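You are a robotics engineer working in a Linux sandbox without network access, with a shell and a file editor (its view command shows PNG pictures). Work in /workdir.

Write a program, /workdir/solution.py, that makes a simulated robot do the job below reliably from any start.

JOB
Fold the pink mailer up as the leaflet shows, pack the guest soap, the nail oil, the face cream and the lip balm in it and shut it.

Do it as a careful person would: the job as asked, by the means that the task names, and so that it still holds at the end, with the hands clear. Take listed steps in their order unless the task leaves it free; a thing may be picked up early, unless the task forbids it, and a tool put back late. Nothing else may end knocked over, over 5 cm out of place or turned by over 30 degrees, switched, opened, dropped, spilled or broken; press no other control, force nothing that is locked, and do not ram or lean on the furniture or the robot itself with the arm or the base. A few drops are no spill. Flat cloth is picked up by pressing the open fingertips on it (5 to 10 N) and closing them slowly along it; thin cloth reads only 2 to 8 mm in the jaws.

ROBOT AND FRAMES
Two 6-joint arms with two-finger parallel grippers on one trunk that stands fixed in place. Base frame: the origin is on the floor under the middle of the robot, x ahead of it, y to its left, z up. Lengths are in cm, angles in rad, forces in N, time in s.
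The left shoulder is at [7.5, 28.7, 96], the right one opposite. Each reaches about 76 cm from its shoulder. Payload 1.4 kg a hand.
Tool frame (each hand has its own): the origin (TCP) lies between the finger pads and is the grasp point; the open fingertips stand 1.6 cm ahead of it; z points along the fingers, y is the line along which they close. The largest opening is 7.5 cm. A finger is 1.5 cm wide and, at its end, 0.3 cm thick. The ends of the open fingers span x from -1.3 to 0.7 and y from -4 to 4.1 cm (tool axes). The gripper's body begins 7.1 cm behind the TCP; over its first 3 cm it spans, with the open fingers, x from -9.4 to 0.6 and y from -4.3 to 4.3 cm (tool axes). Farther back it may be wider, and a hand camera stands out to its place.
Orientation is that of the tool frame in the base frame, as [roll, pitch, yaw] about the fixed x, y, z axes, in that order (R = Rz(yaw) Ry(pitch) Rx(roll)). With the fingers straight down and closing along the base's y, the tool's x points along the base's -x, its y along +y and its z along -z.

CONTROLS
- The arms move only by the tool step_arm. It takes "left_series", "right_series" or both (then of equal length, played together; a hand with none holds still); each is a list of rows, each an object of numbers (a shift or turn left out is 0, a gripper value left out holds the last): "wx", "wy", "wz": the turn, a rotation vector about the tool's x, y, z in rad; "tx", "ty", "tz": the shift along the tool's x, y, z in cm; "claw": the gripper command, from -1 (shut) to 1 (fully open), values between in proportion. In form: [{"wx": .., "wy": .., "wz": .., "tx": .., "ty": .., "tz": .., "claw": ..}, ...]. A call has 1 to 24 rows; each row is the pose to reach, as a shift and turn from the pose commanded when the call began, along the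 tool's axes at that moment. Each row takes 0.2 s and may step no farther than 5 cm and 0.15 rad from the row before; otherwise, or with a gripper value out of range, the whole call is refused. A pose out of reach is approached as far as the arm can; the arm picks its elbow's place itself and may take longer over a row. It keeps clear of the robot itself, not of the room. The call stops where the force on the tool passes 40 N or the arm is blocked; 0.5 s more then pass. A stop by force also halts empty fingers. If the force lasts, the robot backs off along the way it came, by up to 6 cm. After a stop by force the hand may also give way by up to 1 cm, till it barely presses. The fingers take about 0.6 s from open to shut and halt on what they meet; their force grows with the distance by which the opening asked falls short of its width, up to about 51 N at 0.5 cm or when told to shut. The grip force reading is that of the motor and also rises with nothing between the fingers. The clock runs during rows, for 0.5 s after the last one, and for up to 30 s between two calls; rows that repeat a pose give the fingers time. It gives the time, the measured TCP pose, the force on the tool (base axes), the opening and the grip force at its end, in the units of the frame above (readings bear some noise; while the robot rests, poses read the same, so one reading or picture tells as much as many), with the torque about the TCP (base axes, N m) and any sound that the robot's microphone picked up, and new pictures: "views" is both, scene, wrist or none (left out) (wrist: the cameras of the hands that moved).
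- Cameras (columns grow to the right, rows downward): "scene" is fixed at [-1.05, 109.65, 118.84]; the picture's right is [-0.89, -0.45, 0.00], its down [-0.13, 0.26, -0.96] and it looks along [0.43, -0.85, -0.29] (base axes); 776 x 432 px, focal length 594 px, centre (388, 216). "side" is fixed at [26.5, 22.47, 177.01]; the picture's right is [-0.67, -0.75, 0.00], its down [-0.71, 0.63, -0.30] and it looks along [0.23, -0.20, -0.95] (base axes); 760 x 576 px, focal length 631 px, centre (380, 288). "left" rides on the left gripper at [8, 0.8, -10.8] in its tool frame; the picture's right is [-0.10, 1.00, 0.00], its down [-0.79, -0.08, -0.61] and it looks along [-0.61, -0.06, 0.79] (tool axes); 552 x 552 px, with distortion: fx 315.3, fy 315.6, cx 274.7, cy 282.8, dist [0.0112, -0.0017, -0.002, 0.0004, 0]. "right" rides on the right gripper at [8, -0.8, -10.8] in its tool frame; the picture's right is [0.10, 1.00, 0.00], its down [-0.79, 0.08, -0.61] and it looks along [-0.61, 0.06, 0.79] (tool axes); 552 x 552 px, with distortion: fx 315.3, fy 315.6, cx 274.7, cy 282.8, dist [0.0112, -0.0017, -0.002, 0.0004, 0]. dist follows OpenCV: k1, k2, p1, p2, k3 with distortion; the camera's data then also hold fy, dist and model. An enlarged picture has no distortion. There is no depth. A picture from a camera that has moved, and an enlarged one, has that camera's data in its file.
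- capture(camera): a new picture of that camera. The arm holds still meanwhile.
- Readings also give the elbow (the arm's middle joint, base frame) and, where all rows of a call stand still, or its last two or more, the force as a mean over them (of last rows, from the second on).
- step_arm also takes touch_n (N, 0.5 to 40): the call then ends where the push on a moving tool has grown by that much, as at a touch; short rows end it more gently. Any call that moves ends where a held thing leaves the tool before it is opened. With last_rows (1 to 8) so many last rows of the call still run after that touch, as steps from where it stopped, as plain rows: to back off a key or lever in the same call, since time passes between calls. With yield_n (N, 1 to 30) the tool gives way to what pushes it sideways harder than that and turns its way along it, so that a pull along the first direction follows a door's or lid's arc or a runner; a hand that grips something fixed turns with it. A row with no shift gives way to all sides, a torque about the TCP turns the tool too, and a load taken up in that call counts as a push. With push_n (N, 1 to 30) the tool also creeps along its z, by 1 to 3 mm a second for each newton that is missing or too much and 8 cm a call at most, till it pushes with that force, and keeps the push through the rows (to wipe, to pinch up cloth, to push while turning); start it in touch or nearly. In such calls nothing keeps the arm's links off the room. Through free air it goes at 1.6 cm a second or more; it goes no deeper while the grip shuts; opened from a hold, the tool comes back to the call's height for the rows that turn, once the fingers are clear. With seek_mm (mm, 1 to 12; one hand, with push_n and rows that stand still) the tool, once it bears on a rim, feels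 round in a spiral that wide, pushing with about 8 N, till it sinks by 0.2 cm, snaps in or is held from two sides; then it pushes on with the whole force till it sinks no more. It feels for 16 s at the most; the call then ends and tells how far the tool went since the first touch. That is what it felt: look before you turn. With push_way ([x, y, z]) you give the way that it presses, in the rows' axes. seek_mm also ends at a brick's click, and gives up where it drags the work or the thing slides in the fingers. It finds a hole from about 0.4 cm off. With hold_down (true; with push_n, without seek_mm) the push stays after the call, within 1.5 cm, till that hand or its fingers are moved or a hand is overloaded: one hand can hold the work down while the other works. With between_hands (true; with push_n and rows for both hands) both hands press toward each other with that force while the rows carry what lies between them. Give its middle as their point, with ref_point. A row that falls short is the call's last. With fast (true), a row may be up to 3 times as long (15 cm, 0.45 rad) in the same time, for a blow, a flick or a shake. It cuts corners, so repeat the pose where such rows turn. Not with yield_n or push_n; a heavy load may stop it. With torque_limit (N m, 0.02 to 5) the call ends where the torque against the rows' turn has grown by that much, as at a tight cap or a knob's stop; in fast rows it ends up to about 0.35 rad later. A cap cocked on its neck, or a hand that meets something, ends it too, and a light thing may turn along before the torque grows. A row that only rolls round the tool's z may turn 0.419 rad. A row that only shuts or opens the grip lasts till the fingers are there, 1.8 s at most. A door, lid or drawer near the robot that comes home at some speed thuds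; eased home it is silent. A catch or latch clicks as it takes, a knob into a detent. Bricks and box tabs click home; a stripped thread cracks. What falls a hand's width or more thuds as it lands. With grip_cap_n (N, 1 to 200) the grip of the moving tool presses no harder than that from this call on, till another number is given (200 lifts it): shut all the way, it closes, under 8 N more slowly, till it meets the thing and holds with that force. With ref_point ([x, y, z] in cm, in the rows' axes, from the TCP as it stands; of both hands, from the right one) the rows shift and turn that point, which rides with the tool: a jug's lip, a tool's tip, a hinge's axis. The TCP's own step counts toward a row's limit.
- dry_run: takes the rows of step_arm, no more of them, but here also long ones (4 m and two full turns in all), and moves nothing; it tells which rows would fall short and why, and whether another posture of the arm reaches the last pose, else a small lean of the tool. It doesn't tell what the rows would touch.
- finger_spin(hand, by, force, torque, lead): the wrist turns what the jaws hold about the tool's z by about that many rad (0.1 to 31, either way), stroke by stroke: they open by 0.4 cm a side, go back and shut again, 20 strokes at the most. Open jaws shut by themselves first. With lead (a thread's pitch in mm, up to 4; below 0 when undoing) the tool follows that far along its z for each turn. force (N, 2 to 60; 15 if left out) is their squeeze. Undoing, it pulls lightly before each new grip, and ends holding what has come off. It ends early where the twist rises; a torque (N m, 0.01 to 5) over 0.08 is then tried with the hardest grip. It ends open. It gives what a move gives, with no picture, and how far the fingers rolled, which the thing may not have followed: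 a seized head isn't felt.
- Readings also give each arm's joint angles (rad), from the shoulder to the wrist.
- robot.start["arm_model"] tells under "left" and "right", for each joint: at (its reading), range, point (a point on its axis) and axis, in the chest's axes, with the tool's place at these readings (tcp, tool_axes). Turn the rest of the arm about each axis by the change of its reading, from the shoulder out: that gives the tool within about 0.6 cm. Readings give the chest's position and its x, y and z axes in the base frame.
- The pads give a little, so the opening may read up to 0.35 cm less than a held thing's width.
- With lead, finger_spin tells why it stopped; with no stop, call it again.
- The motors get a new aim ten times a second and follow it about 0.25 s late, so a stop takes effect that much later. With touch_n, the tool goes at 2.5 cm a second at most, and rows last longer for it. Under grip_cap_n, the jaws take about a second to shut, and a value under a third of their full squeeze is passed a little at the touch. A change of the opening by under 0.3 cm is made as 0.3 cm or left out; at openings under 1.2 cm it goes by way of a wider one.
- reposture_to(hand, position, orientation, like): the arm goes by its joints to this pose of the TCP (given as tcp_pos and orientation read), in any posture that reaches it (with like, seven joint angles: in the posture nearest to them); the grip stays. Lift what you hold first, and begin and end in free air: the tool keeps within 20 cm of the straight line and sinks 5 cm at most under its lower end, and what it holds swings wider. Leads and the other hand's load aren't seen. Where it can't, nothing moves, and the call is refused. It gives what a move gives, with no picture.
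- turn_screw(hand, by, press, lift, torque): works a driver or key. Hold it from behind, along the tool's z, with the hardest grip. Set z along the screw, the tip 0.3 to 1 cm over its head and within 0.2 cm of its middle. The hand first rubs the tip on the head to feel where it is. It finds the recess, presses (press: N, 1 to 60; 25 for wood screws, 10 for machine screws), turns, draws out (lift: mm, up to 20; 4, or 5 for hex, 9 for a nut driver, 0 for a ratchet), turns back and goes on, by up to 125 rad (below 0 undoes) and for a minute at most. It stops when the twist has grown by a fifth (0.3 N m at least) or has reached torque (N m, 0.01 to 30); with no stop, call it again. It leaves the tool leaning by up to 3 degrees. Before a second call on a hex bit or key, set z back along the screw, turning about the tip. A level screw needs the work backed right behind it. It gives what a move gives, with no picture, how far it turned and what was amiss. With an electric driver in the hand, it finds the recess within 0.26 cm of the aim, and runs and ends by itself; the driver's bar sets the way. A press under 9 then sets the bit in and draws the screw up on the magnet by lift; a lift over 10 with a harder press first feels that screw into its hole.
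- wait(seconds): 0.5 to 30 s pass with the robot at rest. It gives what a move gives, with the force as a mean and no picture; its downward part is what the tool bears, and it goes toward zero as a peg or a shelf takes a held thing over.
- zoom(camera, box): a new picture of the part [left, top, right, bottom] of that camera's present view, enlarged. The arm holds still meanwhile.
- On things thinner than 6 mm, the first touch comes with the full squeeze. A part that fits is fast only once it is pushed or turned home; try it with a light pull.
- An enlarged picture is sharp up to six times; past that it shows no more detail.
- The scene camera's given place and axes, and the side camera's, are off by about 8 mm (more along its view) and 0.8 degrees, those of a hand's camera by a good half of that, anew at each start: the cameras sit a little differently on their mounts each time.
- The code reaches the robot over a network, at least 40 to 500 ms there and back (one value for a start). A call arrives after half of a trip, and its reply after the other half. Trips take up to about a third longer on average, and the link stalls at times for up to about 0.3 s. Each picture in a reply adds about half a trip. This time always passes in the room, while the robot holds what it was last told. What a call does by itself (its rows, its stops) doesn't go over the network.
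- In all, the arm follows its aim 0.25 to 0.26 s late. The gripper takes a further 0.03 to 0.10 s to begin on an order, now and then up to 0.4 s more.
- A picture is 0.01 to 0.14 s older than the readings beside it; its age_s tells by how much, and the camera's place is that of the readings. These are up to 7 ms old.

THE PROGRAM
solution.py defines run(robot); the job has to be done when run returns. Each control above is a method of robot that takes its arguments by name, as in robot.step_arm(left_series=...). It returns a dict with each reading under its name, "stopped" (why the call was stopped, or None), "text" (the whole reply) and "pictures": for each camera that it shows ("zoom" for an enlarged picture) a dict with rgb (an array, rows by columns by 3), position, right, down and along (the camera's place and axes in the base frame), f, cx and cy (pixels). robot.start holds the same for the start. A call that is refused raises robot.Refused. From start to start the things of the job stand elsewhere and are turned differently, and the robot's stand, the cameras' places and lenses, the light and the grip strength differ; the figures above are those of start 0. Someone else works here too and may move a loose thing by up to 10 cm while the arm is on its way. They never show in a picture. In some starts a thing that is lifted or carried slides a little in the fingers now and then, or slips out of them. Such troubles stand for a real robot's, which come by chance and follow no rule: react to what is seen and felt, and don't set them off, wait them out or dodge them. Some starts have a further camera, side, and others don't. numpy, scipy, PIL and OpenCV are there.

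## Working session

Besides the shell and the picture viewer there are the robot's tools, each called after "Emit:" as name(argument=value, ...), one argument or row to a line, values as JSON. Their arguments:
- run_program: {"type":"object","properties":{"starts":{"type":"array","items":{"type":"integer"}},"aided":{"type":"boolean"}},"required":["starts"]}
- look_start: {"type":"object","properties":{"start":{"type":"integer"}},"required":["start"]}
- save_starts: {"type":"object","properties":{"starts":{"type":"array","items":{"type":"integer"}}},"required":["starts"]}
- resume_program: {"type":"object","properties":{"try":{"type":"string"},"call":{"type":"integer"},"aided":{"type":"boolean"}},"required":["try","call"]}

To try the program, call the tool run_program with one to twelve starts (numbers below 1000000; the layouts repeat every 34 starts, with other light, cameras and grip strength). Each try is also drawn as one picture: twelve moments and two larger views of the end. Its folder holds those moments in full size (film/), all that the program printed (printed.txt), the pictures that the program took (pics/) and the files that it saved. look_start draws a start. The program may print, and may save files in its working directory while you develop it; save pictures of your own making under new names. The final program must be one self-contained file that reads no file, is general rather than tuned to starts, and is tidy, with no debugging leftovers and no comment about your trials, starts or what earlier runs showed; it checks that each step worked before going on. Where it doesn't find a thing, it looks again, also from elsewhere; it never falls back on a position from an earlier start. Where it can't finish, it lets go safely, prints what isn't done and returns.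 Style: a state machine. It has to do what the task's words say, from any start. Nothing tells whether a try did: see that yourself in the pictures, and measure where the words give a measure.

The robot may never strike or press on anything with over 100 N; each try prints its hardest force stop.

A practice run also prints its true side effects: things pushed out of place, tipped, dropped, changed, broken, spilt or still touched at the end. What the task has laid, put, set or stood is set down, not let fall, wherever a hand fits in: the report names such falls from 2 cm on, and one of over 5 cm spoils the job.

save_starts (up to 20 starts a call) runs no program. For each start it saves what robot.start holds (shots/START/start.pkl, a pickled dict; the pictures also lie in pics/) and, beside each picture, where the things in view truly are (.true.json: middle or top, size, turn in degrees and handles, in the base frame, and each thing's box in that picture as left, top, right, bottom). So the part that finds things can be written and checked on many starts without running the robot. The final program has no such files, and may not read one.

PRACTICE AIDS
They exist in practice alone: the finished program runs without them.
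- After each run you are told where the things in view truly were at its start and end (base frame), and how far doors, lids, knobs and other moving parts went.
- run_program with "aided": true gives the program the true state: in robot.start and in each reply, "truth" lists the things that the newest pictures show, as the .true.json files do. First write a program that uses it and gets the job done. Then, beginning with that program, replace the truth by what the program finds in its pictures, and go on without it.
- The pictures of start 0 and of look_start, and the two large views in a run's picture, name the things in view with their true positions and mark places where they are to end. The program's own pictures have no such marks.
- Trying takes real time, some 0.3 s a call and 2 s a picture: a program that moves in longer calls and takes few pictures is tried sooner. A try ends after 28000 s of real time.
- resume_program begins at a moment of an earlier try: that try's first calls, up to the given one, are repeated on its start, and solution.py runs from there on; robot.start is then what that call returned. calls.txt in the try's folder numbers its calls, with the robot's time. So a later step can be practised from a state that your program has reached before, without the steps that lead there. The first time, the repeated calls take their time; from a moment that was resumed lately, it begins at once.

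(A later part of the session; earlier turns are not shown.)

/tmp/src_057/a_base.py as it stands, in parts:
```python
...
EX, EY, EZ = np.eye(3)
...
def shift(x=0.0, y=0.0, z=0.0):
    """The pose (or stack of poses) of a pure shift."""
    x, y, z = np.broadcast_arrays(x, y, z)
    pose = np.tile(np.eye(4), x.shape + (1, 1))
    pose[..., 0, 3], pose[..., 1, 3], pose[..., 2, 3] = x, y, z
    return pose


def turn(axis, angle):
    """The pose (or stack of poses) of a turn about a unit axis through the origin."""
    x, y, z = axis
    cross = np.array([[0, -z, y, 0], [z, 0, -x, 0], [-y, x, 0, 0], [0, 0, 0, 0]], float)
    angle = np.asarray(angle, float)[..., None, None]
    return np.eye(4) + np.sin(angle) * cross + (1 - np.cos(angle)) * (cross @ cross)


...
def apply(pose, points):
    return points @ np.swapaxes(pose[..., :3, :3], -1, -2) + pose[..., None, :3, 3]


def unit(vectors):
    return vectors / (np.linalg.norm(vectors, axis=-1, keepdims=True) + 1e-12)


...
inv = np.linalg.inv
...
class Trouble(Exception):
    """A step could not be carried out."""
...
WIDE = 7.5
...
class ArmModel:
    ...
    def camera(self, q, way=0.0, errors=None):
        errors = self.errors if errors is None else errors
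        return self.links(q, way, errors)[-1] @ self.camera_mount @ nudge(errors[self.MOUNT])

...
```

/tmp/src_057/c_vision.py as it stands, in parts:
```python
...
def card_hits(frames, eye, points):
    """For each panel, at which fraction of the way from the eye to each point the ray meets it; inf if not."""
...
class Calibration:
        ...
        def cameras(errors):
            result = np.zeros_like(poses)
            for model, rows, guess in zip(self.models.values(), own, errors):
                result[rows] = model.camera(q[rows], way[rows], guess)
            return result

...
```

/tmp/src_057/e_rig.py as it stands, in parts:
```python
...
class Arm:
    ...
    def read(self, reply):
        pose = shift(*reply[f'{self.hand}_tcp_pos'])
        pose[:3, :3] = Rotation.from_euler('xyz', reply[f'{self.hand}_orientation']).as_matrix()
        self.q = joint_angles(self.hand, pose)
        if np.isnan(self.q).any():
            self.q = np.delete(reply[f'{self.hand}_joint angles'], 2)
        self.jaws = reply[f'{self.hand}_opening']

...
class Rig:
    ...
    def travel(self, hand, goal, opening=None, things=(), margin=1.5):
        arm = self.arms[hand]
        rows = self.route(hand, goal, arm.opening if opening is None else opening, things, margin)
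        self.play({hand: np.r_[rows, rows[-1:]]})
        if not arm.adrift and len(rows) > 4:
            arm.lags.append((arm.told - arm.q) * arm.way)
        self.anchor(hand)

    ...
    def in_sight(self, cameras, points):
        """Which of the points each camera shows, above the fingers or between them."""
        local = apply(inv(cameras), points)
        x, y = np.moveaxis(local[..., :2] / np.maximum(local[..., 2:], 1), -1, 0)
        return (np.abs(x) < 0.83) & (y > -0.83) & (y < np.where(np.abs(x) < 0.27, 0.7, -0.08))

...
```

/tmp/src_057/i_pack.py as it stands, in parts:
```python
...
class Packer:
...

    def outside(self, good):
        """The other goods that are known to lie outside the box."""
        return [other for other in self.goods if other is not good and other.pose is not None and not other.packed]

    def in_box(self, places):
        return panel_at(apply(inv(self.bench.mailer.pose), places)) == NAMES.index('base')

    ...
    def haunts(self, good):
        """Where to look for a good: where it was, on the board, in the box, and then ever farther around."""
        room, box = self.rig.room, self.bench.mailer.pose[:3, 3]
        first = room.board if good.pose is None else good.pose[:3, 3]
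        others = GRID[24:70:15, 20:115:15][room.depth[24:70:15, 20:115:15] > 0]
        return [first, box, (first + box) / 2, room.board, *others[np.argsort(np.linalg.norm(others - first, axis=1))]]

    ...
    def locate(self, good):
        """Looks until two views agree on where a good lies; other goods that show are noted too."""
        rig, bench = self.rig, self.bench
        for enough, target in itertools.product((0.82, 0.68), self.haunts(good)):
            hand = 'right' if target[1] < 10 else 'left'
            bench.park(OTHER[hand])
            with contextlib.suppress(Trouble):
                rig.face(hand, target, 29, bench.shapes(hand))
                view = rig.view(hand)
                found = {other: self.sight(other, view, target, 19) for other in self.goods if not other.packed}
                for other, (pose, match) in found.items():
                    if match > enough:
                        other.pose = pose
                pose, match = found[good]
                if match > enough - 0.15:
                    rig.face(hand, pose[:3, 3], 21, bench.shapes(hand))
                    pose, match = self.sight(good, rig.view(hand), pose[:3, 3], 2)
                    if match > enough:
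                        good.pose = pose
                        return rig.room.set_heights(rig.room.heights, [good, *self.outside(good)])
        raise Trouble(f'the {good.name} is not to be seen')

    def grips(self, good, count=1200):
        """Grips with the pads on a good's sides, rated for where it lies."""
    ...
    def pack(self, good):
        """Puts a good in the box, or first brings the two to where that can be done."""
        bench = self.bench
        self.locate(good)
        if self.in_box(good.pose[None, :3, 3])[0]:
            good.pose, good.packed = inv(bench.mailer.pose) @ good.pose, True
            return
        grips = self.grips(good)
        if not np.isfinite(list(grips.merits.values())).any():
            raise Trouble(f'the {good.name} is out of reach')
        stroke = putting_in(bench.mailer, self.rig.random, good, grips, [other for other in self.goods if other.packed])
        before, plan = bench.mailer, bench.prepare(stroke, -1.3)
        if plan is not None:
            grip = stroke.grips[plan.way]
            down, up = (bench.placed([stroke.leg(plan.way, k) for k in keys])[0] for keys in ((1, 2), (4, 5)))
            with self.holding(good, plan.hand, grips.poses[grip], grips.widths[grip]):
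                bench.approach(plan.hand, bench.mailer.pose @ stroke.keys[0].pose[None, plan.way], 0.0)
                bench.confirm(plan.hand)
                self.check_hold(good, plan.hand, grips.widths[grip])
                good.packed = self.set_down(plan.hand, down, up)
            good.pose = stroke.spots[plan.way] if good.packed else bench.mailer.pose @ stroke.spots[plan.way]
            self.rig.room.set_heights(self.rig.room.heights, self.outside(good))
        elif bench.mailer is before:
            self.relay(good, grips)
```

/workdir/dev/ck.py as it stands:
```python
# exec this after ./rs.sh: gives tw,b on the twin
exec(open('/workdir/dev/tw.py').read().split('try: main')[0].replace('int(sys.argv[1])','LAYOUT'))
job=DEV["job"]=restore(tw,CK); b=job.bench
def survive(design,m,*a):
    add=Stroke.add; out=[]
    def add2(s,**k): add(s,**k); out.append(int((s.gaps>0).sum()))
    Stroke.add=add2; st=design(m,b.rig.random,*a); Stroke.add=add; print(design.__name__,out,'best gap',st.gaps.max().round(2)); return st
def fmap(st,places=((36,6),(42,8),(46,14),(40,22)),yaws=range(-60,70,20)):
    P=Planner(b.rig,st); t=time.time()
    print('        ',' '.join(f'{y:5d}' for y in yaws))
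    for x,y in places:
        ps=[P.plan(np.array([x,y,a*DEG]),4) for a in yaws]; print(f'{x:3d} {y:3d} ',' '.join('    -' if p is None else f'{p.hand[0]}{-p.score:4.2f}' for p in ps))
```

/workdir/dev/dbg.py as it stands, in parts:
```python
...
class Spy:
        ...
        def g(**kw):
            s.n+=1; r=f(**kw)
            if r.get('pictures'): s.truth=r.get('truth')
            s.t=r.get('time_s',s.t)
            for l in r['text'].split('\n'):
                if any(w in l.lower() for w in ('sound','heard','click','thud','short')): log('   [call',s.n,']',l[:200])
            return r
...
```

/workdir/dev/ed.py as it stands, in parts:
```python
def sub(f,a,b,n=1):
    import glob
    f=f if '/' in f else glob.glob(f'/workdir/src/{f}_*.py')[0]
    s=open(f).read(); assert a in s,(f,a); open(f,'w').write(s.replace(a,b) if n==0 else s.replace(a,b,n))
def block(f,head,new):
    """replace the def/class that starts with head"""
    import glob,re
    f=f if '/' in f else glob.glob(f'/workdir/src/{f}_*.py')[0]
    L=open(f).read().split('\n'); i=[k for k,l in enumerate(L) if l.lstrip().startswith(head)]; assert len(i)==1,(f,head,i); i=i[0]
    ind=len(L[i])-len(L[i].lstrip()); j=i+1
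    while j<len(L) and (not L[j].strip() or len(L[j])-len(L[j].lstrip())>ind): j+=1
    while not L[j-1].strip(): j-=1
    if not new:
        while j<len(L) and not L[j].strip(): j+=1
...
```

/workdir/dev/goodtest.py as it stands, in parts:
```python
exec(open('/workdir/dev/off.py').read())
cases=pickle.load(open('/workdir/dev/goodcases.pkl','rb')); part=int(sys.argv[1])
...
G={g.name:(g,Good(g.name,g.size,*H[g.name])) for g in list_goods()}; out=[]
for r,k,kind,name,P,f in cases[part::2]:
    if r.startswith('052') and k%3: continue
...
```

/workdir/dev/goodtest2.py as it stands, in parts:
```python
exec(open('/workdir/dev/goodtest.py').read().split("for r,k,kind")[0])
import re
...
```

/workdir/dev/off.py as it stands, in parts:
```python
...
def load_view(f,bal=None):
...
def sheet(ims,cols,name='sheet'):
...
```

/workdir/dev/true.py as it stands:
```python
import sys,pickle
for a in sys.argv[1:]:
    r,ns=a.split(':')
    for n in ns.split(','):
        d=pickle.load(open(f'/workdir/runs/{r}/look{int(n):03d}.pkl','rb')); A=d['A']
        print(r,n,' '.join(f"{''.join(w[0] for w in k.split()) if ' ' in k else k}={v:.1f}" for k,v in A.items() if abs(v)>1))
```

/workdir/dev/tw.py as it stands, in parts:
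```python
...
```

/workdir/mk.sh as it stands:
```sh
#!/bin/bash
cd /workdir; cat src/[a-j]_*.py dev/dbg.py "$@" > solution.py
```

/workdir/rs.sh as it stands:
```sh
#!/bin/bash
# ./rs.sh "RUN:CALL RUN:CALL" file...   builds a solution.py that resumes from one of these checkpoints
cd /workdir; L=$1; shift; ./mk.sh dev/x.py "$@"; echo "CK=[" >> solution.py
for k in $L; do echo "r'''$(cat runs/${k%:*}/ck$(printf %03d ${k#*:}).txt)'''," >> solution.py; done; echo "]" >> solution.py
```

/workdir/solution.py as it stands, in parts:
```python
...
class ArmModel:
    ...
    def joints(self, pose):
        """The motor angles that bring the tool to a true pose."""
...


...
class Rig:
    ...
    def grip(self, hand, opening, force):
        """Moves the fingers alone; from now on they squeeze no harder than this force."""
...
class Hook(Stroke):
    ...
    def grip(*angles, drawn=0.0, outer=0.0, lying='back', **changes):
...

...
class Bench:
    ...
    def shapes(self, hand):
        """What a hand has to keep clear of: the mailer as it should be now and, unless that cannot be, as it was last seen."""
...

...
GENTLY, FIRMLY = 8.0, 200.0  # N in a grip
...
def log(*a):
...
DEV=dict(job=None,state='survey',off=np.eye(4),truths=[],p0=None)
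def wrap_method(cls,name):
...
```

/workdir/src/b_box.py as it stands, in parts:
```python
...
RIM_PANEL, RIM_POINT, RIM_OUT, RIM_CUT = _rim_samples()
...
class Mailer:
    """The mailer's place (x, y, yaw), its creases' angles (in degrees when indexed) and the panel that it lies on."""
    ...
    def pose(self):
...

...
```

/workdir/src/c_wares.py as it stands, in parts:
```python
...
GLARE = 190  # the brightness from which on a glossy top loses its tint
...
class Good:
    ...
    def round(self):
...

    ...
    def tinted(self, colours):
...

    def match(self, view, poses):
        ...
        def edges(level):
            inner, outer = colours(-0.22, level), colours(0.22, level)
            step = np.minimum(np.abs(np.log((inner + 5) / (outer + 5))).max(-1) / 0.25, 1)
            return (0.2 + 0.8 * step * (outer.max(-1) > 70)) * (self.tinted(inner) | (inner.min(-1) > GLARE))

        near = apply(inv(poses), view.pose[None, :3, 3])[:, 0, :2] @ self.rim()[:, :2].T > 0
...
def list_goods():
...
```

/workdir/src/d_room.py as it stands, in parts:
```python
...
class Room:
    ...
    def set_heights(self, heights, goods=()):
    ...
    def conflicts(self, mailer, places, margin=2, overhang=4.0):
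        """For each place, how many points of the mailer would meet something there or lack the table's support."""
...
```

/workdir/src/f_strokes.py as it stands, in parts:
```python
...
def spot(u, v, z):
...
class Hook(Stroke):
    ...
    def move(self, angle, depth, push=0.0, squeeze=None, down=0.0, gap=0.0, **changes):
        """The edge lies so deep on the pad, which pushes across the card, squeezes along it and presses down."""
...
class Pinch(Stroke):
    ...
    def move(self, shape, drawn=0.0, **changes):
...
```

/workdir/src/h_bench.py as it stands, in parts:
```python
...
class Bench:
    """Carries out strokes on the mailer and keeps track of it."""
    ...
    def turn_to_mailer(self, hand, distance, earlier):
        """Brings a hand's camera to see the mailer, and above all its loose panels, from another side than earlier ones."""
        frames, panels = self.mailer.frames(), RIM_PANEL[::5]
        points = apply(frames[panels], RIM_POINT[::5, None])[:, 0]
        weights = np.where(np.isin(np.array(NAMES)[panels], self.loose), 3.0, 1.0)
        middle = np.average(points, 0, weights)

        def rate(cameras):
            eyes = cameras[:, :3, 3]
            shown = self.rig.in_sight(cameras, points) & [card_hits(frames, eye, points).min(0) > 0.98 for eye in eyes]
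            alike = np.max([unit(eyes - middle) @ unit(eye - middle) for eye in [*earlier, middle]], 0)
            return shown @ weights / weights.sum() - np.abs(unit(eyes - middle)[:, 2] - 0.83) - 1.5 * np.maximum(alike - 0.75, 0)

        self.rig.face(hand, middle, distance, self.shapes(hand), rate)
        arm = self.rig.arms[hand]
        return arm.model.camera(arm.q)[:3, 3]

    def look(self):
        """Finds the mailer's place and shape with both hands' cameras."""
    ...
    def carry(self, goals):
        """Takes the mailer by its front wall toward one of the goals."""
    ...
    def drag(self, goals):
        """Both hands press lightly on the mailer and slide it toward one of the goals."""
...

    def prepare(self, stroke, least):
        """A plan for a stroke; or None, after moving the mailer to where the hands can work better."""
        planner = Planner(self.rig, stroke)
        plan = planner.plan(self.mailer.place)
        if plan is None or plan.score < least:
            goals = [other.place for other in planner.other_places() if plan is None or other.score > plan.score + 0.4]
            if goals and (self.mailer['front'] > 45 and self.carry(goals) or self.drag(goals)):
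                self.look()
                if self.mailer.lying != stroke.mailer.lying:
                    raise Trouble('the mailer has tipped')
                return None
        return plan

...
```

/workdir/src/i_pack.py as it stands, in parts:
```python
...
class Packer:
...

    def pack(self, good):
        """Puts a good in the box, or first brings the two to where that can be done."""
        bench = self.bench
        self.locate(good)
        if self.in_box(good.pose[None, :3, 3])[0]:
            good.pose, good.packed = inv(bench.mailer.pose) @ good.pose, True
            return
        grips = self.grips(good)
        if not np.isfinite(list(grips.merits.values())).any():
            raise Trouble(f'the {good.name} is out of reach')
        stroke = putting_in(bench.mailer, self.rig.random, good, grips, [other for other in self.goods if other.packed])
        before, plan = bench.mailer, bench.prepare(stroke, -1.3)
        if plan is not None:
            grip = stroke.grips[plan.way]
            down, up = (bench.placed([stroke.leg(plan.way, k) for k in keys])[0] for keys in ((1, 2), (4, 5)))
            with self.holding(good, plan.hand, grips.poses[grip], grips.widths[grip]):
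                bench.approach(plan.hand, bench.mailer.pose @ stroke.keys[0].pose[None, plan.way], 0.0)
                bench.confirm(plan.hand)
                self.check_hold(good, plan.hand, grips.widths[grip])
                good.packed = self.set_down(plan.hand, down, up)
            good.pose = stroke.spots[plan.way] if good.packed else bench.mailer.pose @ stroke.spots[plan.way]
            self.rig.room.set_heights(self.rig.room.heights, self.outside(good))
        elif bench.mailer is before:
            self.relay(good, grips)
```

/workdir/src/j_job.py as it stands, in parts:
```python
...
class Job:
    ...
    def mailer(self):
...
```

```bash
cd /workdir; sed -n 165,250p src/e_rig.py; grep "LOCATE" runs/072_start34/log.txt | sed -n '5p;7p;9p' | python -c "
import sys,re
for l,n in zip(sys.stdin,('oil','cream','balm')): print(n,' '.join(re.findall(n+r' (\d\.\d\d)',l)))"
```

```text
    def detour(self, hand, ends, size):
        """Random postures between two ends: the hand draws back from each, and swings out by about this much."""
        model = self.arms[hand].model
        up, back = self.random.uniform(0, [[8], [10]], (2, 2)) * self.random.integers(0, 2, (2, 2))
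        drawn = shift(z=up) @ model.tool(ends) @ shift(z=-back)
        near = model.joints(drawn)
        far = model.joints(shift(*size * (self.random.normal(0, 6, (2, 3)) + [-5, 3 * SIDE[hand], 7]).T) @ drawn)
        far = far + self.random.uniform(0, 0.4) * (far[::-1] - far) * self.random.integers(0, 2, (2, 1))
        vias = np.r_[near[:1], far, near[1:]]
        return np.r_[ends[:1], np.clip(vias[np.isfinite(vias).all(1)], JOINT_LOW + 0.06, JOINT_HIGH - 0.06), ends[1:]]

    def route(self, hand, goal, opening, things=(), margin=1.5):
        """Rows through free air to a goal; the fingers take their new opening half way."""
        if joint_room(goal) < 0:
            raise Trouble(f'the {hand} arm cannot reach')
        ends, end_openings = np.array([self.arms[hand].aim, goal]), [self.arms[hand].jaws, opening]
        end_gaps = self.clearance(hand, ends, end_openings, things)
        best, shortest, attempts = None, np.inf, 1500
        for attempt in itertools.takewhile(lambda count: count < attempts, itertools.count()):
            stops = self.detour(hand, ends, self.random.uniform(0, min(0.4 + attempt / 40, 1.8))) if attempt else ends
            fine = np.r_[stops[:1], subdivided(stops, [12] * (len(stops) - 1))]
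            far, turned = strides(tool_pose(hand, fine))
            time = np.r_[0, np.cumsum(np.maximum(far / 3.0, turned / 0.11) + 1e-6)]
            if time[-1] < shortest:
                ticks = np.linspace(0, time[-1], 2 * int(np.ceil(time[-1])) + 1)
                path = np.array([np.interp(ticks, time, column) for column in fine.T]).T
                openings = np.where(ticks < 0.5 * time[-1], *end_openings)
                needed = np.minimum(margin, np.minimum(end_gaps[0] + 0.3 * ticks, end_gaps[1] + 0.3 * ticks[::-1]) - 0.3)
                if (self.clearance(hand, path, openings, things) >= needed).all():
                    best = np.c_[path, np.where(ticks < 0.5 * time[-1], self.arms[hand].opening, opening)][2::2]
                    shortest, attempts = time[-1], min(attempts, attempt + 25 * bool(attempt))
        if best is None:
            raise Trouble(f'the {hand} arm finds no free way')
        return best

    def travel(self, hand, goal, opening=None, things=(), margin=1.5):
        arm = self.arms[hand]
        rows = self.route(hand, goal, arm.opening if opening is None else opening, things, margin)
        self.play({hand: np.r_[rows, rows[-1:]]})
        if not arm.adrift and len(rows) > 4:
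            arm.lags.append((arm.told - arm.q) * arm.way)
        self.anchor(hand)

    def anchor(self, hand):
        """Rows count from the pose last commanded; after one fell short, that pose is set anew."""
        arm = self.arms[hand]
        if arm.adrift:
            pose = tool_pose(hand, arm.told)
            with contextlib.suppress(self.robot.Refused):
                self.note(self.robot.reposture_to(
                    hand=hand, position=pose[:3, 3].tolist(), like=np.insert(arm.told, 2, 0).tolist(),
                    orientation=Rotation.from_matrix(pose[:3, :3]).as_euler('xyz').tolist()))
                arm.adrift = False

    def viewpoints(self, hand, target, distance, things=(), wanted=40):
        """Free postures from which the hand's camera sees the target over the fingers, from as far as it takes."""
        model, found = self.arms[hand].model, np.zeros((0, 6))
        bearing = np.arctan2(target[1] - 30 * SIDE[hand], target[0] - 6)
        for far in distance * 1.18**np.arange(1, 7):
            pitch, lean, roll = self.random.uniform([-60, -40, -100], [25, 40, 100], (1500, 3)).T * DEG
            tools = turn(EZ, bearing) @ turn(EY, pitch) @ turn(EX, lean) @ turn(EZ, roll) @ DOWN
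            sight = self.random.uniform(0.75 * far, far, (1500, 1)) * unit(EZ - self.random.uniform(0.2, 0.48, (1500, 1)) * EY)
            aimed = apply(tools @ model.camera_mount, sight[:, None])[:, 0]
            q = model.joints(shift(*(target - aimed).T) @ tools)
            q = q[ease(q) > 0.1][:8 * wanted]
            if len(q):
                found = np.r_[found, q[self.clearance(hand, q, WIDE, things) > 3.5]]
            if len(found) >= wanted:
                break
        if not len(found):
            raise Trouble(f'the {hand} hand cannot look there')
        return found

    def in_sight(self, cameras, points):
        """Which of the points each camera shows, above the fingers or between them."""
        local = apply(inv(cameras), points)
        x, y = np.moveaxis(local[..., :2] / np.maximum(local[..., 2:], 1), -1, 0)
        return (np.abs(x) < 0.83) & (y > -0.83) & (y < np.where(np.abs(x) < 0.27, 0.7, -0.08))

    def face(self, hand, target, distance, things=(), rate=None):
        """Turns a hand's camera on a target, from the pose that rates best or else from a steep one with a wide view."""
        arm = self.arms[hand]
        q = self.viewpoints(hand, target, distance, things)[:120]
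        cameras, around = arm.model.camera(q), target + distance / 3 * turn(EZ, np.arange(0, 6.2, 0.4))[:, :3, 0]
        scores = rate(cameras) if rate else unit(cameras[:, :3, 3] - target)[:, 2] + self.in_sight(cameras, around).mean(1) / 3
        self.travel(hand, q[np.argmax(scores - 0.08 * np.abs(q - arm.aim).max(1))], WIDE, things, 2.5)
oil 0.00 0.64 0.00 0.00 0.00 0.00 0.00 0.00 0.00 0.00
cream 0.73 0.75 0.72 0.68 0.61 0.61 0.65 0.68 0.70 0.67 0.61 0.64 0.87 0.65 0.68 0.34 0.63
balm 0.00 0.41 0.58 0.00 0.00 0.00 0.00 0.00 0.00 0.00 0.00 0.01 0.00 0.00 0.00 0.59 0.08 0.00 0.44 0.00 0.00 0.00 0.00 0.00 0.00 0.00 0.49 0.66 0.32 0.00
```

```bash
cd /workdir && python - <<'E'
s=open('dev/goodtest.py').read()
a=s.index("H={"); b=s.index("for r,k,kind")
s=s[:a]+"""import inspect
src=open('/workdir/src/c_wares.py').read(); src=src[src.index('    def match'):src.index('    def find')].replace("(outer.max(-1) > 70)","((outer.max(-1) > 70) | (outer[..., 0] > 1.25 * outer[..., 1]))")
exec('class G2(Good):\\n'+src)
G={g.name:(g,G2(g.name,g.size,g.red,g.blue)) for g in list_goods()}; out=[]
"""+s[b:]
open('dev/goodtest.py','w').write(s)
E
(OMP_NUM_THREADS=1 timeout 160 python dev/goodtest2.py 0 > /tmp/g0.txt & OMP_NUM_THREADS=1 timeout 160 python dev/goodtest2.py 1 > /tmp/g1.txt; wait); for k in soap oil cream balm; do echo -n "$k: "; sort /tmp/g0.txt /tmp/g1.txt | grep -o "$k[^|]*" | awk '{printf "%s>%s  ",$5,$6}'; echo; done
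python - <<'E'
exec(open('/workdir/dev/off.py').read())
ims=[]
fs=sorted(glob.glob('runs/072_start34/view*.pkl')); ns=[int(f.split('view')[-1][:-5]) for f in fs]
for n0 in (504,562,646):
    for f in [f for f,n in zip(fs,ns) if n>n0][1:3]:
        v=load_view(f); im=np.clip(v.rgb,0,255).astype(np.uint8).copy(); cv2.putText(im,v.name,(3,14),0,.5,(255,255,0),1); ims.append(cv2.resize(im,(450,450)))
sheet(ims,3)
E
```

```text
soap: 0.95/0.1>0.95/0.1  0.79/0.7>0.85/0.4  1.00/0.5>1.00/0.5  0.93/0.4>0.98/0.4  0.57/0.1>0.70/0.3  0.67/0.5>0.75/0.4  0.60/0.3>0.69/0.2  0.52/1.5>0.78/0.1  0.65/0.3>0.75/0.3  0.50/1.2>0.72/0.2  0.81/1.0>0.84/0.9  0.53/0.9>0.59/0.9  0.85/0.3>0.93/0.1  0.82/0.1>0.89/0.1  0.61/0.3>0.73/0.3  0.39/1.5>0.43/0.1  0.93/0.6>0.93/0.6  0.83/0.6>0.81/0.6  1.00/0.5>1.00/0.4  0.88/0.6>0.91/0.5  0.67/0.4>0.85/0.8  0.71/0.4>0.80/0.8  0.80/0.8>0.84/0.4  0.90/0.7>0.97/0.7  0.60/0.5>0.97/0.9  0.61/0.9>0.70/0.8  1.00/0.1>1.00/0.1  0.87/0.2>0.91/0.2  
oil: 0.90/0.3>0.90/0.3  0.75/0.7>0.87/0.5  0.97/0.3>0.97/0.3  0.80/0.2>0.82/0.2  0.81/0.3>0.86/0.1  0.65/0.2>0.83/0.1  0.76/0.3>0.84/0.3  0.73/0.1>0.80/0.1  0.74/0.6>0.79/0.3  0.56/0.5>0.83/0.3  1.00/0.2>1.00/0.2  0.77/0.3>0.80/0.4  0.96/0.7>0.88/0.7  0.80/0.6>0.83/0.6  0.83/0.4>1.00/0.4  0.51/0.7>0.70/0.4  1.00/0.3>1.00/0.3  0.81/0.6>0.97/0.3  1.00/0.0>1.00/0.0  0.95/0.1>0.99/0.1  0.89/0.3>1.00/0.3  0.58/0.6>0.95/0.4  0.91/0.4>0.93/0.3  0.83/0.5>0.87/0.2  0.58/0.3>0.86/0.2  0.66/0.2>0.76/0.2  1.00/0.1>1.00/0.1  0.97/0.2>1.00/0.2  
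cream: 0.95/0.6>1.00/0.6  0.70/0.6>0.77/1.0  0.70/11.5>1.00/0.3  0.69/16.5>0.85/0.2  0.70/9.6>0.92/0.1  0.65/8.1>0.87/0.3  0.93/0.6>1.00/0.6  0.89/0.4>1.00/0.4  1.00/0.4>1.00/0.4  0.76/0.6>0.95/0.3  0.91/0.4>0.96/0.2  0.75/0.3>0.94/0.1  0.58/9.1>1.00/0.4  0.67/6.3>0.90/0.5  1.00/0.3>1.00/0.3  0.67/0.4>1.00/0.2  0.99/0.4>0.99/0.4  0.93/0.4>1.00/0.5  1.00/0.5>1.00/0.5  0.91/0.4>0.92/0.4  0.81/0.6>0.93/0.3  0.63/0.5>0.95/0.4  0.72/19.1>1.00/0.2  0.60/10.4>0.96/0.5  1.00/0.1>1.00/0.1  0.91/0.3>1.00/0.1  
balm: 1.00/0.5>1.00/0.5  0.79/0.5>0.83/0.5  1.00/0.4>1.00/0.4  0.85/0.7>0.97/0.4  1.00/0.4>1.00/0.4  0.93/0.2>1.00/0.1  0.97/0.5>1.00/0.5  0.79/0.5>1.00/0.5  0.77/0.8>1.00/0.7  0.68/0.6>1.00/0.6  0.96/0.4>0.96/0.4  0.90/0.1>1.00/0.1  1.00/0.7>1.00/0.7  0.83/0.5>0.96/0.5  0.63/0.7>0.62/0.7  0.31/0.4>0.58/0.5  0.85/0.6>0.85/0.6  0.80/0.5>1.00/0.5  0.96/0.4>0.96/0.4  0.88/0.5>0.91/0.5  0.69/0.8>0.83/0.8  0.39/1.0>1.00/0.6  0.50/0.8>0.54/0.8  0.67/0.5>0.78/0.3  1.00/0.7>1.00/0.7  0.57/0.4>0.84/0.3  0.91/0.1>0.91/0.1  0.71/0.4>0.93/0.3  
```

```bash
cd /workdir && python - <<'E'
exec(open('dev/ed.py').read())
sub('/workdir/src/c_wares.py',"""            return (0.2 + 0.8 * step * (outer.max(-1) > 70)) * (self.tinted(inner) | (inner.min(-1) > GLARE))
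""","""            finger = (outer.max(-1) < 70) & (outer[..., 0] < 1.25 * outer[..., 1] + 1)
            return (0.2 + 0.8 * step * ~finger) * (self.tinted(inner) | (inner.min(-1) > GLARE))
""")
sub('e','''    def in_sight(self, cameras, points):
        """Which of the points each camera shows, above the fingers or between them."""
''','''    def in_sight(self, cameras, points, shapes=()):
        """Which of the points each camera shows, above the fingers or between them, and past these shapes of the mailer."""
''')
sub('e',"""        return (np.abs(x) < 0.83) & (y > -0.83) & (y < np.where(np.abs(x) < 0.27, 0.7, -0.08))
""","""        shown = (np.abs(x) < 0.83) & (y > -0.83) & (y < np.where(np.abs(x) < 0.27, 0.7, -0.08))
        for frames in map(Mailer.frames, shapes):
            shown &= [card_hits(frames, eye, points).min(0) > 0.98 for eye in cameras[:, :3, 3]]
        return shown
""")
sub('e',"""        cameras, around = arm.model.camera(q), target + distance / 3 * turn(EZ, np.arange(0, 6.2, 0.4))[:, :3, 0]
        scores = rate(cameras) if rate else unit(cameras[:, :3, 3] - target)[:, 2] + self.in_sight(cameras, around).mean(1) / 3
        self.travel(hand, q[np.argmax(scores - 0.08 * np.abs(q - arm.aim).max(1))], WIDE, things, 2.5)
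""","""        ring = turn(EZ, np.arange(0, 6.2, 0.4))[:, :3, 0]

        def steep_and_wide(cameras):
            return (unit(cameras[:, :3, 3] - target)[:, 2] + self.in_sight(cameras, target + distance / 3 * ring).mean(1) / 3
                    + self.in_sight(cameras, target + 3 * ring + EZ, things[:1]).mean(1))

        scores = (rate or steep_and_wide)(arm.model.camera(q))
        self.travel(hand, q[np.argmax(scores - 0.08 * np.abs(q - arm.aim).max(1))], WIDE, things, 2.5)
""")
sub('h',"shown = self.rig.in_sight(cameras, points) & [card_hits(frames, eye, points).min(0) > 0.98 for eye in eyes]","shown = self.rig.in_sight(cameras, points, [self.mailer])")
sub('h',"""        frames, panels = self.mailer.frames(), RIM_PANEL[::5]
        points = apply(frames[panels], RIM_POINT[::5, None])[:, 0]
""","""        panels = RIM_PANEL[::5]
        points = apply(self.mailer.frames()[panels], RIM_POINT[::5, None])[:, 0]
""")
sub('i',"""        room, box = self.rig.room, self.bench.mailer.pose[:3, 3]
""","""        room, box = self.rig.room, apply(self.bench.mailer.pose, spot(0, [0, -4.5, 4.5], 0))
""")
sub('i',"[first, box, (first + box) / 2, room.board,","[first, (first + box[0]) / 2, *box, room.board,")
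sub('i',"""        for enough, target in itertools.product((0.82, 0.68), self.haunts(good)):
            hand = 'right' if target[1] < 10 else 'left'
""","""        for (enough, border), target in itertools.product(((0.82, 10), (0.76, -8), (0.68, 25)), self.haunts(good)):
            hand = 'right' if target[1] < border else 'left'
""")
sub('i',"""                        good.pose = pose
                        return rig.room.set_heights(rig.room.heights, [good, *self.outside(good)])
""","""                        good.packed = self.in_box(pose[None, :3, 3])[0]
                        good.pose = inv(bench.mailer.pose) @ pose if good.packed else pose
                        return rig.room.set_heights(rig.room.heights, self.outside())
""")
sub('i',"""        if self.in_box(good.pose[None, :3, 3])[0]:
            good.pose, good.packed = inv(bench.mailer.pose) @ good.pose, True
            return
""","""        if good.packed:
            return
""")
sub('i','''    def outside(self, good):
        """The other goods that are known to lie outside the box."""
        return [other for other in self.goods if other is not good and other.pose is not None and not other.packed]
''','''    def outside(self, but=None):
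        """The goods that are known to lie outside the box."""
        return [good for good in self.goods if good is not but and good.pose is not None and not good.packed]
''')
sub('i',"""                    if match > enough:
                        other.pose = pose
""","""                    if match > 0.82 and not self.in_box(pose[None, :3, 3])[0]:
                        other.pose = pose
""")
E
grep -n "in_box" src/i_pack.py
```

```text
56:    def in_box(self, places):
61:        return np.where(self.in_box(places), CARD, np.where(self.rig.room.free[grid_cells(places)], 0.0, BOARD))
86:                    if match > 0.82 and not self.in_box(pose[None, :3, 3])[0]:
93:                        good.packed = self.in_box(pose[None, :3, 3])[0]
```

```bash
cd /workdir && python - <<'E'
exec(open('dev/ed.py').read())
sub('h',"""            if goals and (self.mailer['front'] > 45 and self.carry(goals) or self.drag(goals)):
                self.look()
                if self.mailer.lying != stroke.mailer.lying:
                    raise Trouble('the mailer has tipped')
                return None
""","""            if self.move(goals):
                return None
""")
sub('h',"    def prepare(self",'''    def move(self, goals):
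        """Tells whether the mailer could be moved toward one of the goals."""
        lying = self.mailer.lying
        moved = bool(goals) and (self.mailer['front'] > 45 and self.carry(goals) or self.drag(goals))
        if moved:
            self.look()
        if self.mailer.lying != lying:
            raise Trouble('the mailer has tipped')
        return moved

    def prepare(self''')
sub('i',"""        if not np.isfinite(list(grips.merits.values())).any():
            raise Trouble(f'the {good.name} is out of reach')
""","""        if not np.isfinite(list(grips.merits.values())).any():
            return self.make_room(good)
""")
sub('i',"    def pack(self",'''    def make_room(self, good):
        """Moves the mailer away from a good that no hand can get at."""
        mailer = self.bench.mailer
        places = mailer.place + self.rig.random.normal(0, [8, 12, 0.2], (400, 3))
        now, *then = cdist(np.r_[[mailer.place], places][:, :2], good.pose[None, :2, 3])[:, 0]
        places = places[(then > now + 8) & (self.rig.room.conflicts(mailer, places, 3, 1.0) == 0)]
        if now > 28 or not self.bench.move(sorted(places, key=lambda place: np.linalg.norm(place - mailer.place))):
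            raise Trouble(f'the {good.name} is out of reach')

    def pack(self''')
E
./rs.sh 071_start34:404; cat > /tmp/t.py <<'E'
LAYOUT=0; exec(open('/workdir/dev/ck.py').read())
p=job.packer; g=p.goods[2]; rnd=np.random.default_rng(0); print(b.mailer.place)
for g in (p.goods[0],p.goods[2]):
  for u,v in ((-8.2,0),(-8.2,-6),(0,-11.8),(4,-11.8),(8.2,-5),(8.2,0),(12,-8),(0,11.8),(5,-14),(0,-15)):
    g.pose=b.mailer.pose@shift(u,v,0)@turn(EZ,0.2+np.pi/2*(abs(u)>8)); gr=p.grips(g); print(g.name,u,v,{h:round(m.max(),2) for h,m in gr.merits.items()})
g.pose=b.mailer.pose@shift(8.2,0,0); b.rig.room.set_heights(b.rig.room.heights,[g]); Bench.look=lambda s:None; Bench.confirm=lambda s,h:None
p.make_room(g); print(b.mailer.place,{h:round(m.max(),2) for h,m in p.grips(g).merits.items()})
E
timeout 500 python /tmp/t.py 2>&1 | tail -32 | cut -c1-200
```

```text
[41.72 12.79 -0.04]
guest soap -8.2 0 {'left': np.float64(-0.87), 'right': np.float64(-0.86)}
guest soap -8.2 -6 {'left': np.float64(-1.01), 'right': np.float64(-1.01)}
guest soap 0 -11.8 {'left': np.float64(-inf), 'right': np.float64(-inf)}
guest soap 4 -11.8 {'left': np.float64(-inf), 'right': np.float64(-0.76)}
guest soap 8.2 -5 {'left': np.float64(-inf), 'right': np.float64(-inf)}
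guest soap 8.2 0 {'left': np.float64(-inf), 'right': np.float64(-inf)}
guest soap 12 -8 {'left': np.float64(-inf), 'right': np.float64(-inf)}
guest soap 0 11.8 {'left': np.float64(-0.63), 'right': np.float64(-inf)}
guest soap 5 -14 {'left': np.float64(-inf), 'right': np.float64(-0.85)}
guest soap 0 -15 {'left': np.float64(-inf), 'right': np.float64(-0.03)}
face cream -8.2 0 {'left': np.float64(-0.33), 'right': np.float64(-0.2)}
face cream -8.2 -6 {'left': np.float64(-0.49), 'right': np.float64(-0.31)}
face cream 0 -11.8 {'left': np.float64(-inf), 'right': np.float64(-inf)}
face cream 4 -11.8 {'left': np.float64(-inf), 'right': np.float64(-inf)}
face cream 8.2 -5 {'left': np.float64(-inf), 'right': np.float64(-inf)}
face cream 8.2 0 {'left': np.float64(-inf), 'right': np.float64(-inf)}
face cream 12 -8 {'left': np.float64(-inf), 'right': np.float64(-inf)}
face cream 0 11.8 {'left': np.float64(-0.5), 'right': np.float64(-inf)}
face cream 5 -14 {'left': np.float64(-1.68), 'right': np.float64(-0.97)}
face cream 0 -15 {'left': np.float64(-0.49), 'right': np.float64(-0.31)}
    carry to (33.27 15.08 -0.5) call 404
      . 407 l err [-0.  -0.   0.1] F [ 0.  -0.  -0.4] jaw 0.28 
      . 408 l err [-0.1  0.  -0.1] F [ 0.1 -0.1  0.7] jaw 0.28 
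      . 409 l err [ 0.1 -0.1  0.1] F [ 0.   0.1 -0.7] jaw 3.5 
      . 410 l err [ 0.  0. -0.] F [-0.  -0.   0.3] jaw 3.5 
       -> (33.27 15.08 -0.5)
[33.27 15.08 -0.01] {'left': np.float64(-0.0), 'right': np.float64(-0.01)}
```

```bash
cd /workdir && cat > dev/slip.py <<'E'
SLIPS={}
@wrap_method(Bench,'confirm')
def _(old,b,hand):
    old(b,hand); a=b.rig.arms[hand]
    if a.load is not None:
        k=len([g for g in DEV['job'].packer.goods if g.packed])
        if k not in SLIPS:
            if k==0: b.rig.travel(hand,a.model.joints(shift(-2,-13.3,0)@a.pose),0.0,b.shapes(hand))
            SLIPS[k]=1; log('   SLIP'); b.rig.grip(hand,a.jaws+.6,GENTLY); b.rig.grip(hand,0.0,GENTLY)
E
./rs.sh 071_start34:404 dev/slip.py && python -c "import ast;ast.parse(open('solution.py').read())"
```

```text
(no output)
```

Emit:
resume_program(
  try="071_start34",
  call=404,
  aided=true,
)

```text
start 34: the program ran to its end; ended at 2032 s after 320 calls; force stops 0; side effects: gift oil was dropped, not set down; nail oil was let fall 7 cm into its place; picture: runs/073_start34/film.png
truly, at the start (base frame, cm): pink mailer middle [38.8, 15.2, 74.1], turned -89.0 degrees; guest soap middle [48.0, -21.3, 75.6], turned 52.0 degrees; pink mailer inside top [39.2, 15.3, 74.3], turned -89.0 degrees; nail oil middle [61.1, -20.9, 75.8], turned 52.0 degrees; face cream middle [53.5, -14.5, 75.9], turned 52.0 degrees; lip balm middle [55.7, -27.7, 75.4], turned 52.0 degrees; pink mailer front wall middle [30.3, 15.1, 74.1], turned to 0.0 degrees (shut 90.0, open 0.0); pink mailer right front ear middle [30.6, 3.6, 74.1], turned to -0.0 degrees (shut 90.0, open 0.0); pink mailer right outer wall middle [39.0, 3.0, 74.1], turned to -0.0 degrees (shut 90.0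, open 0.0); pink mailer right wall top middle [39.1, -0.2, 74.1], turned to 0.0 degrees (shut 90.0, open 0.0); pink mailer left front ear middle [30.2, 26.6, 74.1], turned to -0.0 degrees (shut 90.0, open 0.0); pink mailer right inner wall middle [39.2, -3.4, 74.1], turned to 0.0 degrees (shut 90.0, open 0.0); pink mailer left outer wall middle [38.6, 27.5, 74.1], turned to -0.0 degrees (shut 90.0, open 0.0); pink mailer back wall middle [47.4, 15.4, 74.1], turned to -0.0 degrees (shut 90.0, open 0.0); pink mailer right back ear middle [47.4, 3.9, 74.1], turned to 0.0 degrees (shut 90.0, open 0.0); pink mailer left wall top middle [38.5, 30.7, 74.1], turned to 0.0 degrees (shut 90.0, open 0.0)
truly, at the end (base frame, cm): pink mailer middle [35.9, 4.3, 74.1], turned -67.0 degrees; guest soap middle [37.6, 5.2, 75.3], turned 109.0 degrees; nail oil middle [33.8, 3.4, 75.5], turned 110.0 degrees; face cream middle [34.1, 9.7, 75.6], turned 110.0 degrees; lip balm middle [38.6, -0.4, 75.1], turned 149.0 degrees; pink mailer right wall top middle [39.4, -4.0, 79.9], turned to 93.9 degrees (shut 90.0, open 0.0); pink mailer left wall top middle [32.4, 12.6, 79.9], turned to 94.4 degrees (shut 90.0, open 0.0); gift goods board middle [54.6, -21.1, 74.3], turned 52.0 degrees; pink mailer right outer wall middle [39.5, -4.3, 77.1], turned to 89.5 degrees (shut 90.0, open 0.0); pink mailer right lid wing middle [39.1, -3.2, 77.6], turned to 89.0 degrees (shut 90.0, open 0.0); pink mailer right inner wall middle [39.2, -3.6, 77.1], turned to 85.4 degrees (shut 90.0, open 0.0); pink mailer left outer wall middle [32.3, 12.9, 77.1], turned to 89.5 degrees (shut 90.0, open 0.0)
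truly, parts that move: pink mailer front wall turns from 90 (shut) to 0 (open) degrees: 0 at the start, 0 to 91.3 on the way, 89.4 at the end; pink mailer right front ear turns from 90 (shut) to 0 (open) degrees: -0 at the start, -0 to 89.5 on the way, 89.5 at the end; pink mailer right outer wall turns from 90 (shut) to 0 (open) degrees: -0 at the start, -0 to 89.7 on the way, 89.5 at the end; pink mailer right wall top turns from 90 (shut) to 0 (open) degrees: 0 at the start, 0 to 95 on the way, 93.9 at the end; pink mailer left front ear turns from 90 (shut) to 0 (open) degrees: -0 at the start, -0 to 89.9 on the way, 89.5 at the end; pink mailer right inner wall turns from 90 (shut) to 0 (open) degrees: 0 at the start, 0 to 85.5 on the way, 85.4 at the end; pink mailer left outer wall turns from 90 (shut) to 0 (open) degrees: -0 at the start, -0 to 90.4 on the way, 89.5 at the end; pink mailer back wall turns from 90 (shut) to 0 (open) degrees: -0 at the start, -0 to 91.3 on the way, 91 at the end
The mailer is folded, packed and shut.
```

```bash
cd /workdir; grep "LOCATE\|TROUBLE\|PACKED\|SLIP\|thud" runs/073_start34/log.txt | sed "s/'//g" | cut -c1-260 | head -30; python dev/sum.py 073 34 | cut -c1-200; python dev/true.py 073_start34:$(ls runs/073_start34/look* | tail -1 | grep -o "look[0-9]*" | cut -c5-)
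```

```text
  LOCATE 442 guest soap [ 48.2 -21.3  74.6] yaw 51 | true [ 48.1 -21.3  75.6] yaw 52.0 tilt 0 [soap 1.00, oil 1.00, cream 0.99, balm 1.00, soap 1.00]
   SLIP
TROUBLE 456 the guest soap is not in the right hand
  LOCATE 467 guest soap [40.3 -1.1 74. ] yaw 78 | true [40.4 -0.9 75. ] yaw 78.0 tilt 0 [soap 0.00, oil 1.00, cream 1.00, balm 1.00, soap 1.00, oil 0.00, cream 0.99, balm 0.00, soap 0.91]
  LOCATE 484 guest soap [40.4 -0.9 74. ] yaw 78 | true [40.4 -0.9 75. ] yaw 78.0 tilt 0 [soap 1.00, oil 0.00, cream 1.00, balm 0.00, soap 1.00]
  PACKED 495 guest soap [ 1.7 -0.1  0.3] yaw 87
  LOCATE 499 nail oil [ 61.2 -21.   74.6] yaw 53 | true [ 61.2 -20.9  75.8] yaw 52.0 tilt 0 [oil 1.00, cream 0.96, balm 1.00, oil 1.00]
TROUBLE 501 the nail oil has been moved
  LOCATE 510 nail oil [ 55.7 -19.5  74.6] yaw 56 | true [ 55.7 -19.6  75.8] yaw 55.0 tilt 0 [oil 1.00, cream 0.73, balm 1.00, oil 1.00]
   SLIP
TROUBLE 523 the nail oil is not in the right hand
  LOCATE 537 nail oil [-2.6 -0.2  0.3] yaw 85 | true [32.8 13.5 75.5] yaw 104.0 tilt 0 [oil 0.00, cream 0.95, balm 1.00, oil 0.02, cream 0.97, balm 0.00, oil 0.83, cream 0.62, balm 0.00, oil 0.86]
  PACKED 537 nail oil [-2.6 -0.2  0.3] yaw 85
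  LOCATE 542 face cream [ 53.7 -14.4  74.6] yaw 145 | true [ 53.6 -14.5  75.9] yaw 52.0 tilt 0 [cream 1.00, balm 0.35, cream 1.00]
   SLIP
TROUBLE 555 the face cream is not in the right hand
  LOCATE 570 face cream [0.  5.3 0.3] yaw 32 | true [33.6 19.6 75.6] yaw 104.0 tilt 0 [cream 0.53, balm 0.49, cream 0.65, balm 0.00, cream 1.00, balm 0.00, cream 0.98]
  PACKED 570 face cream [0.  5.3 0.3] yaw 32
  LOCATE 576 lip balm [ 55.9 -27.8  74.6] yaw 161 | true [ 55.8 -27.7  75.4] yaw 52.0 tilt 0 [balm 1.00, balm 1.00]
   SLIP
TROUBLE 589 the lip balm is not in the right hand
  LOCATE 604 lip balm [ 0.3 -5.4  0.3] yaw -24 | true [36.9  9.2 75.1] yaw 143.0 tilt 0 [balm 0.00, balm 0.19, balm 1.00, balm 1.00]
  PACKED 604 lip balm [ 0.3 -5.4  0.3] yaw -24
== 073_start34
ridge l [l-0.07 @404] > 419  (42 13 -2) front=91 back=90 lfe=88 lbe=88 lo=89 lt=93 li=86 rfe=70 rbe=73 ro=90 rt=93 ri=86
ridge r [r-0.12 @419] > 437  
pack guest soap locate take T:456 guest soap is not in right hand; > 460  lw=3
pack guest soap locate carry > 479  (35 14 16) 
pack guest soap locate take packed pack nail oil locate take T:501 nail oil has been moved; > 505  
pack nail oil locate take T:523 nail oil is not in right hand; > 527  
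pack nail oil locate packed pack face cream locate take T:555 face cream is not in right hand; > 559  
pack face cream locate packed pack lip balm locate take T:589 lip balm is not in right hand; > 593  
pack lip balm locate packed tuck carry > 614  (43 13 10) 
[r-0.78 @614] > 630  tuck=58
wing l [l-1.07 @630] > 651  lw=87
wing r carry > 663  (35 3 12) 
[r-0.65 @663] > 684  rw=91
shutting carry > 695  (37 5 22) 
[l-0.40 @695] > 712  (36 4 23) tuck=94 rw=112 lid=84 ERR lid-7 tuck+6 rw+23
lid [l0.00 @712] > 722  lw=104 rw=107 ERR lid-9 tuck+7 lw+15 rw+18
END 724 2031.7 clicks 4 cpu 83 {'left': array([0.3
073_start34 722 rt=93.9 lt=94.4 lid=91.5 rw=89.0 ri=85.4 ro=89.5 front=89.4 tuck=88.1 lw=88.9 lo=89.5 rfe=89.5
```

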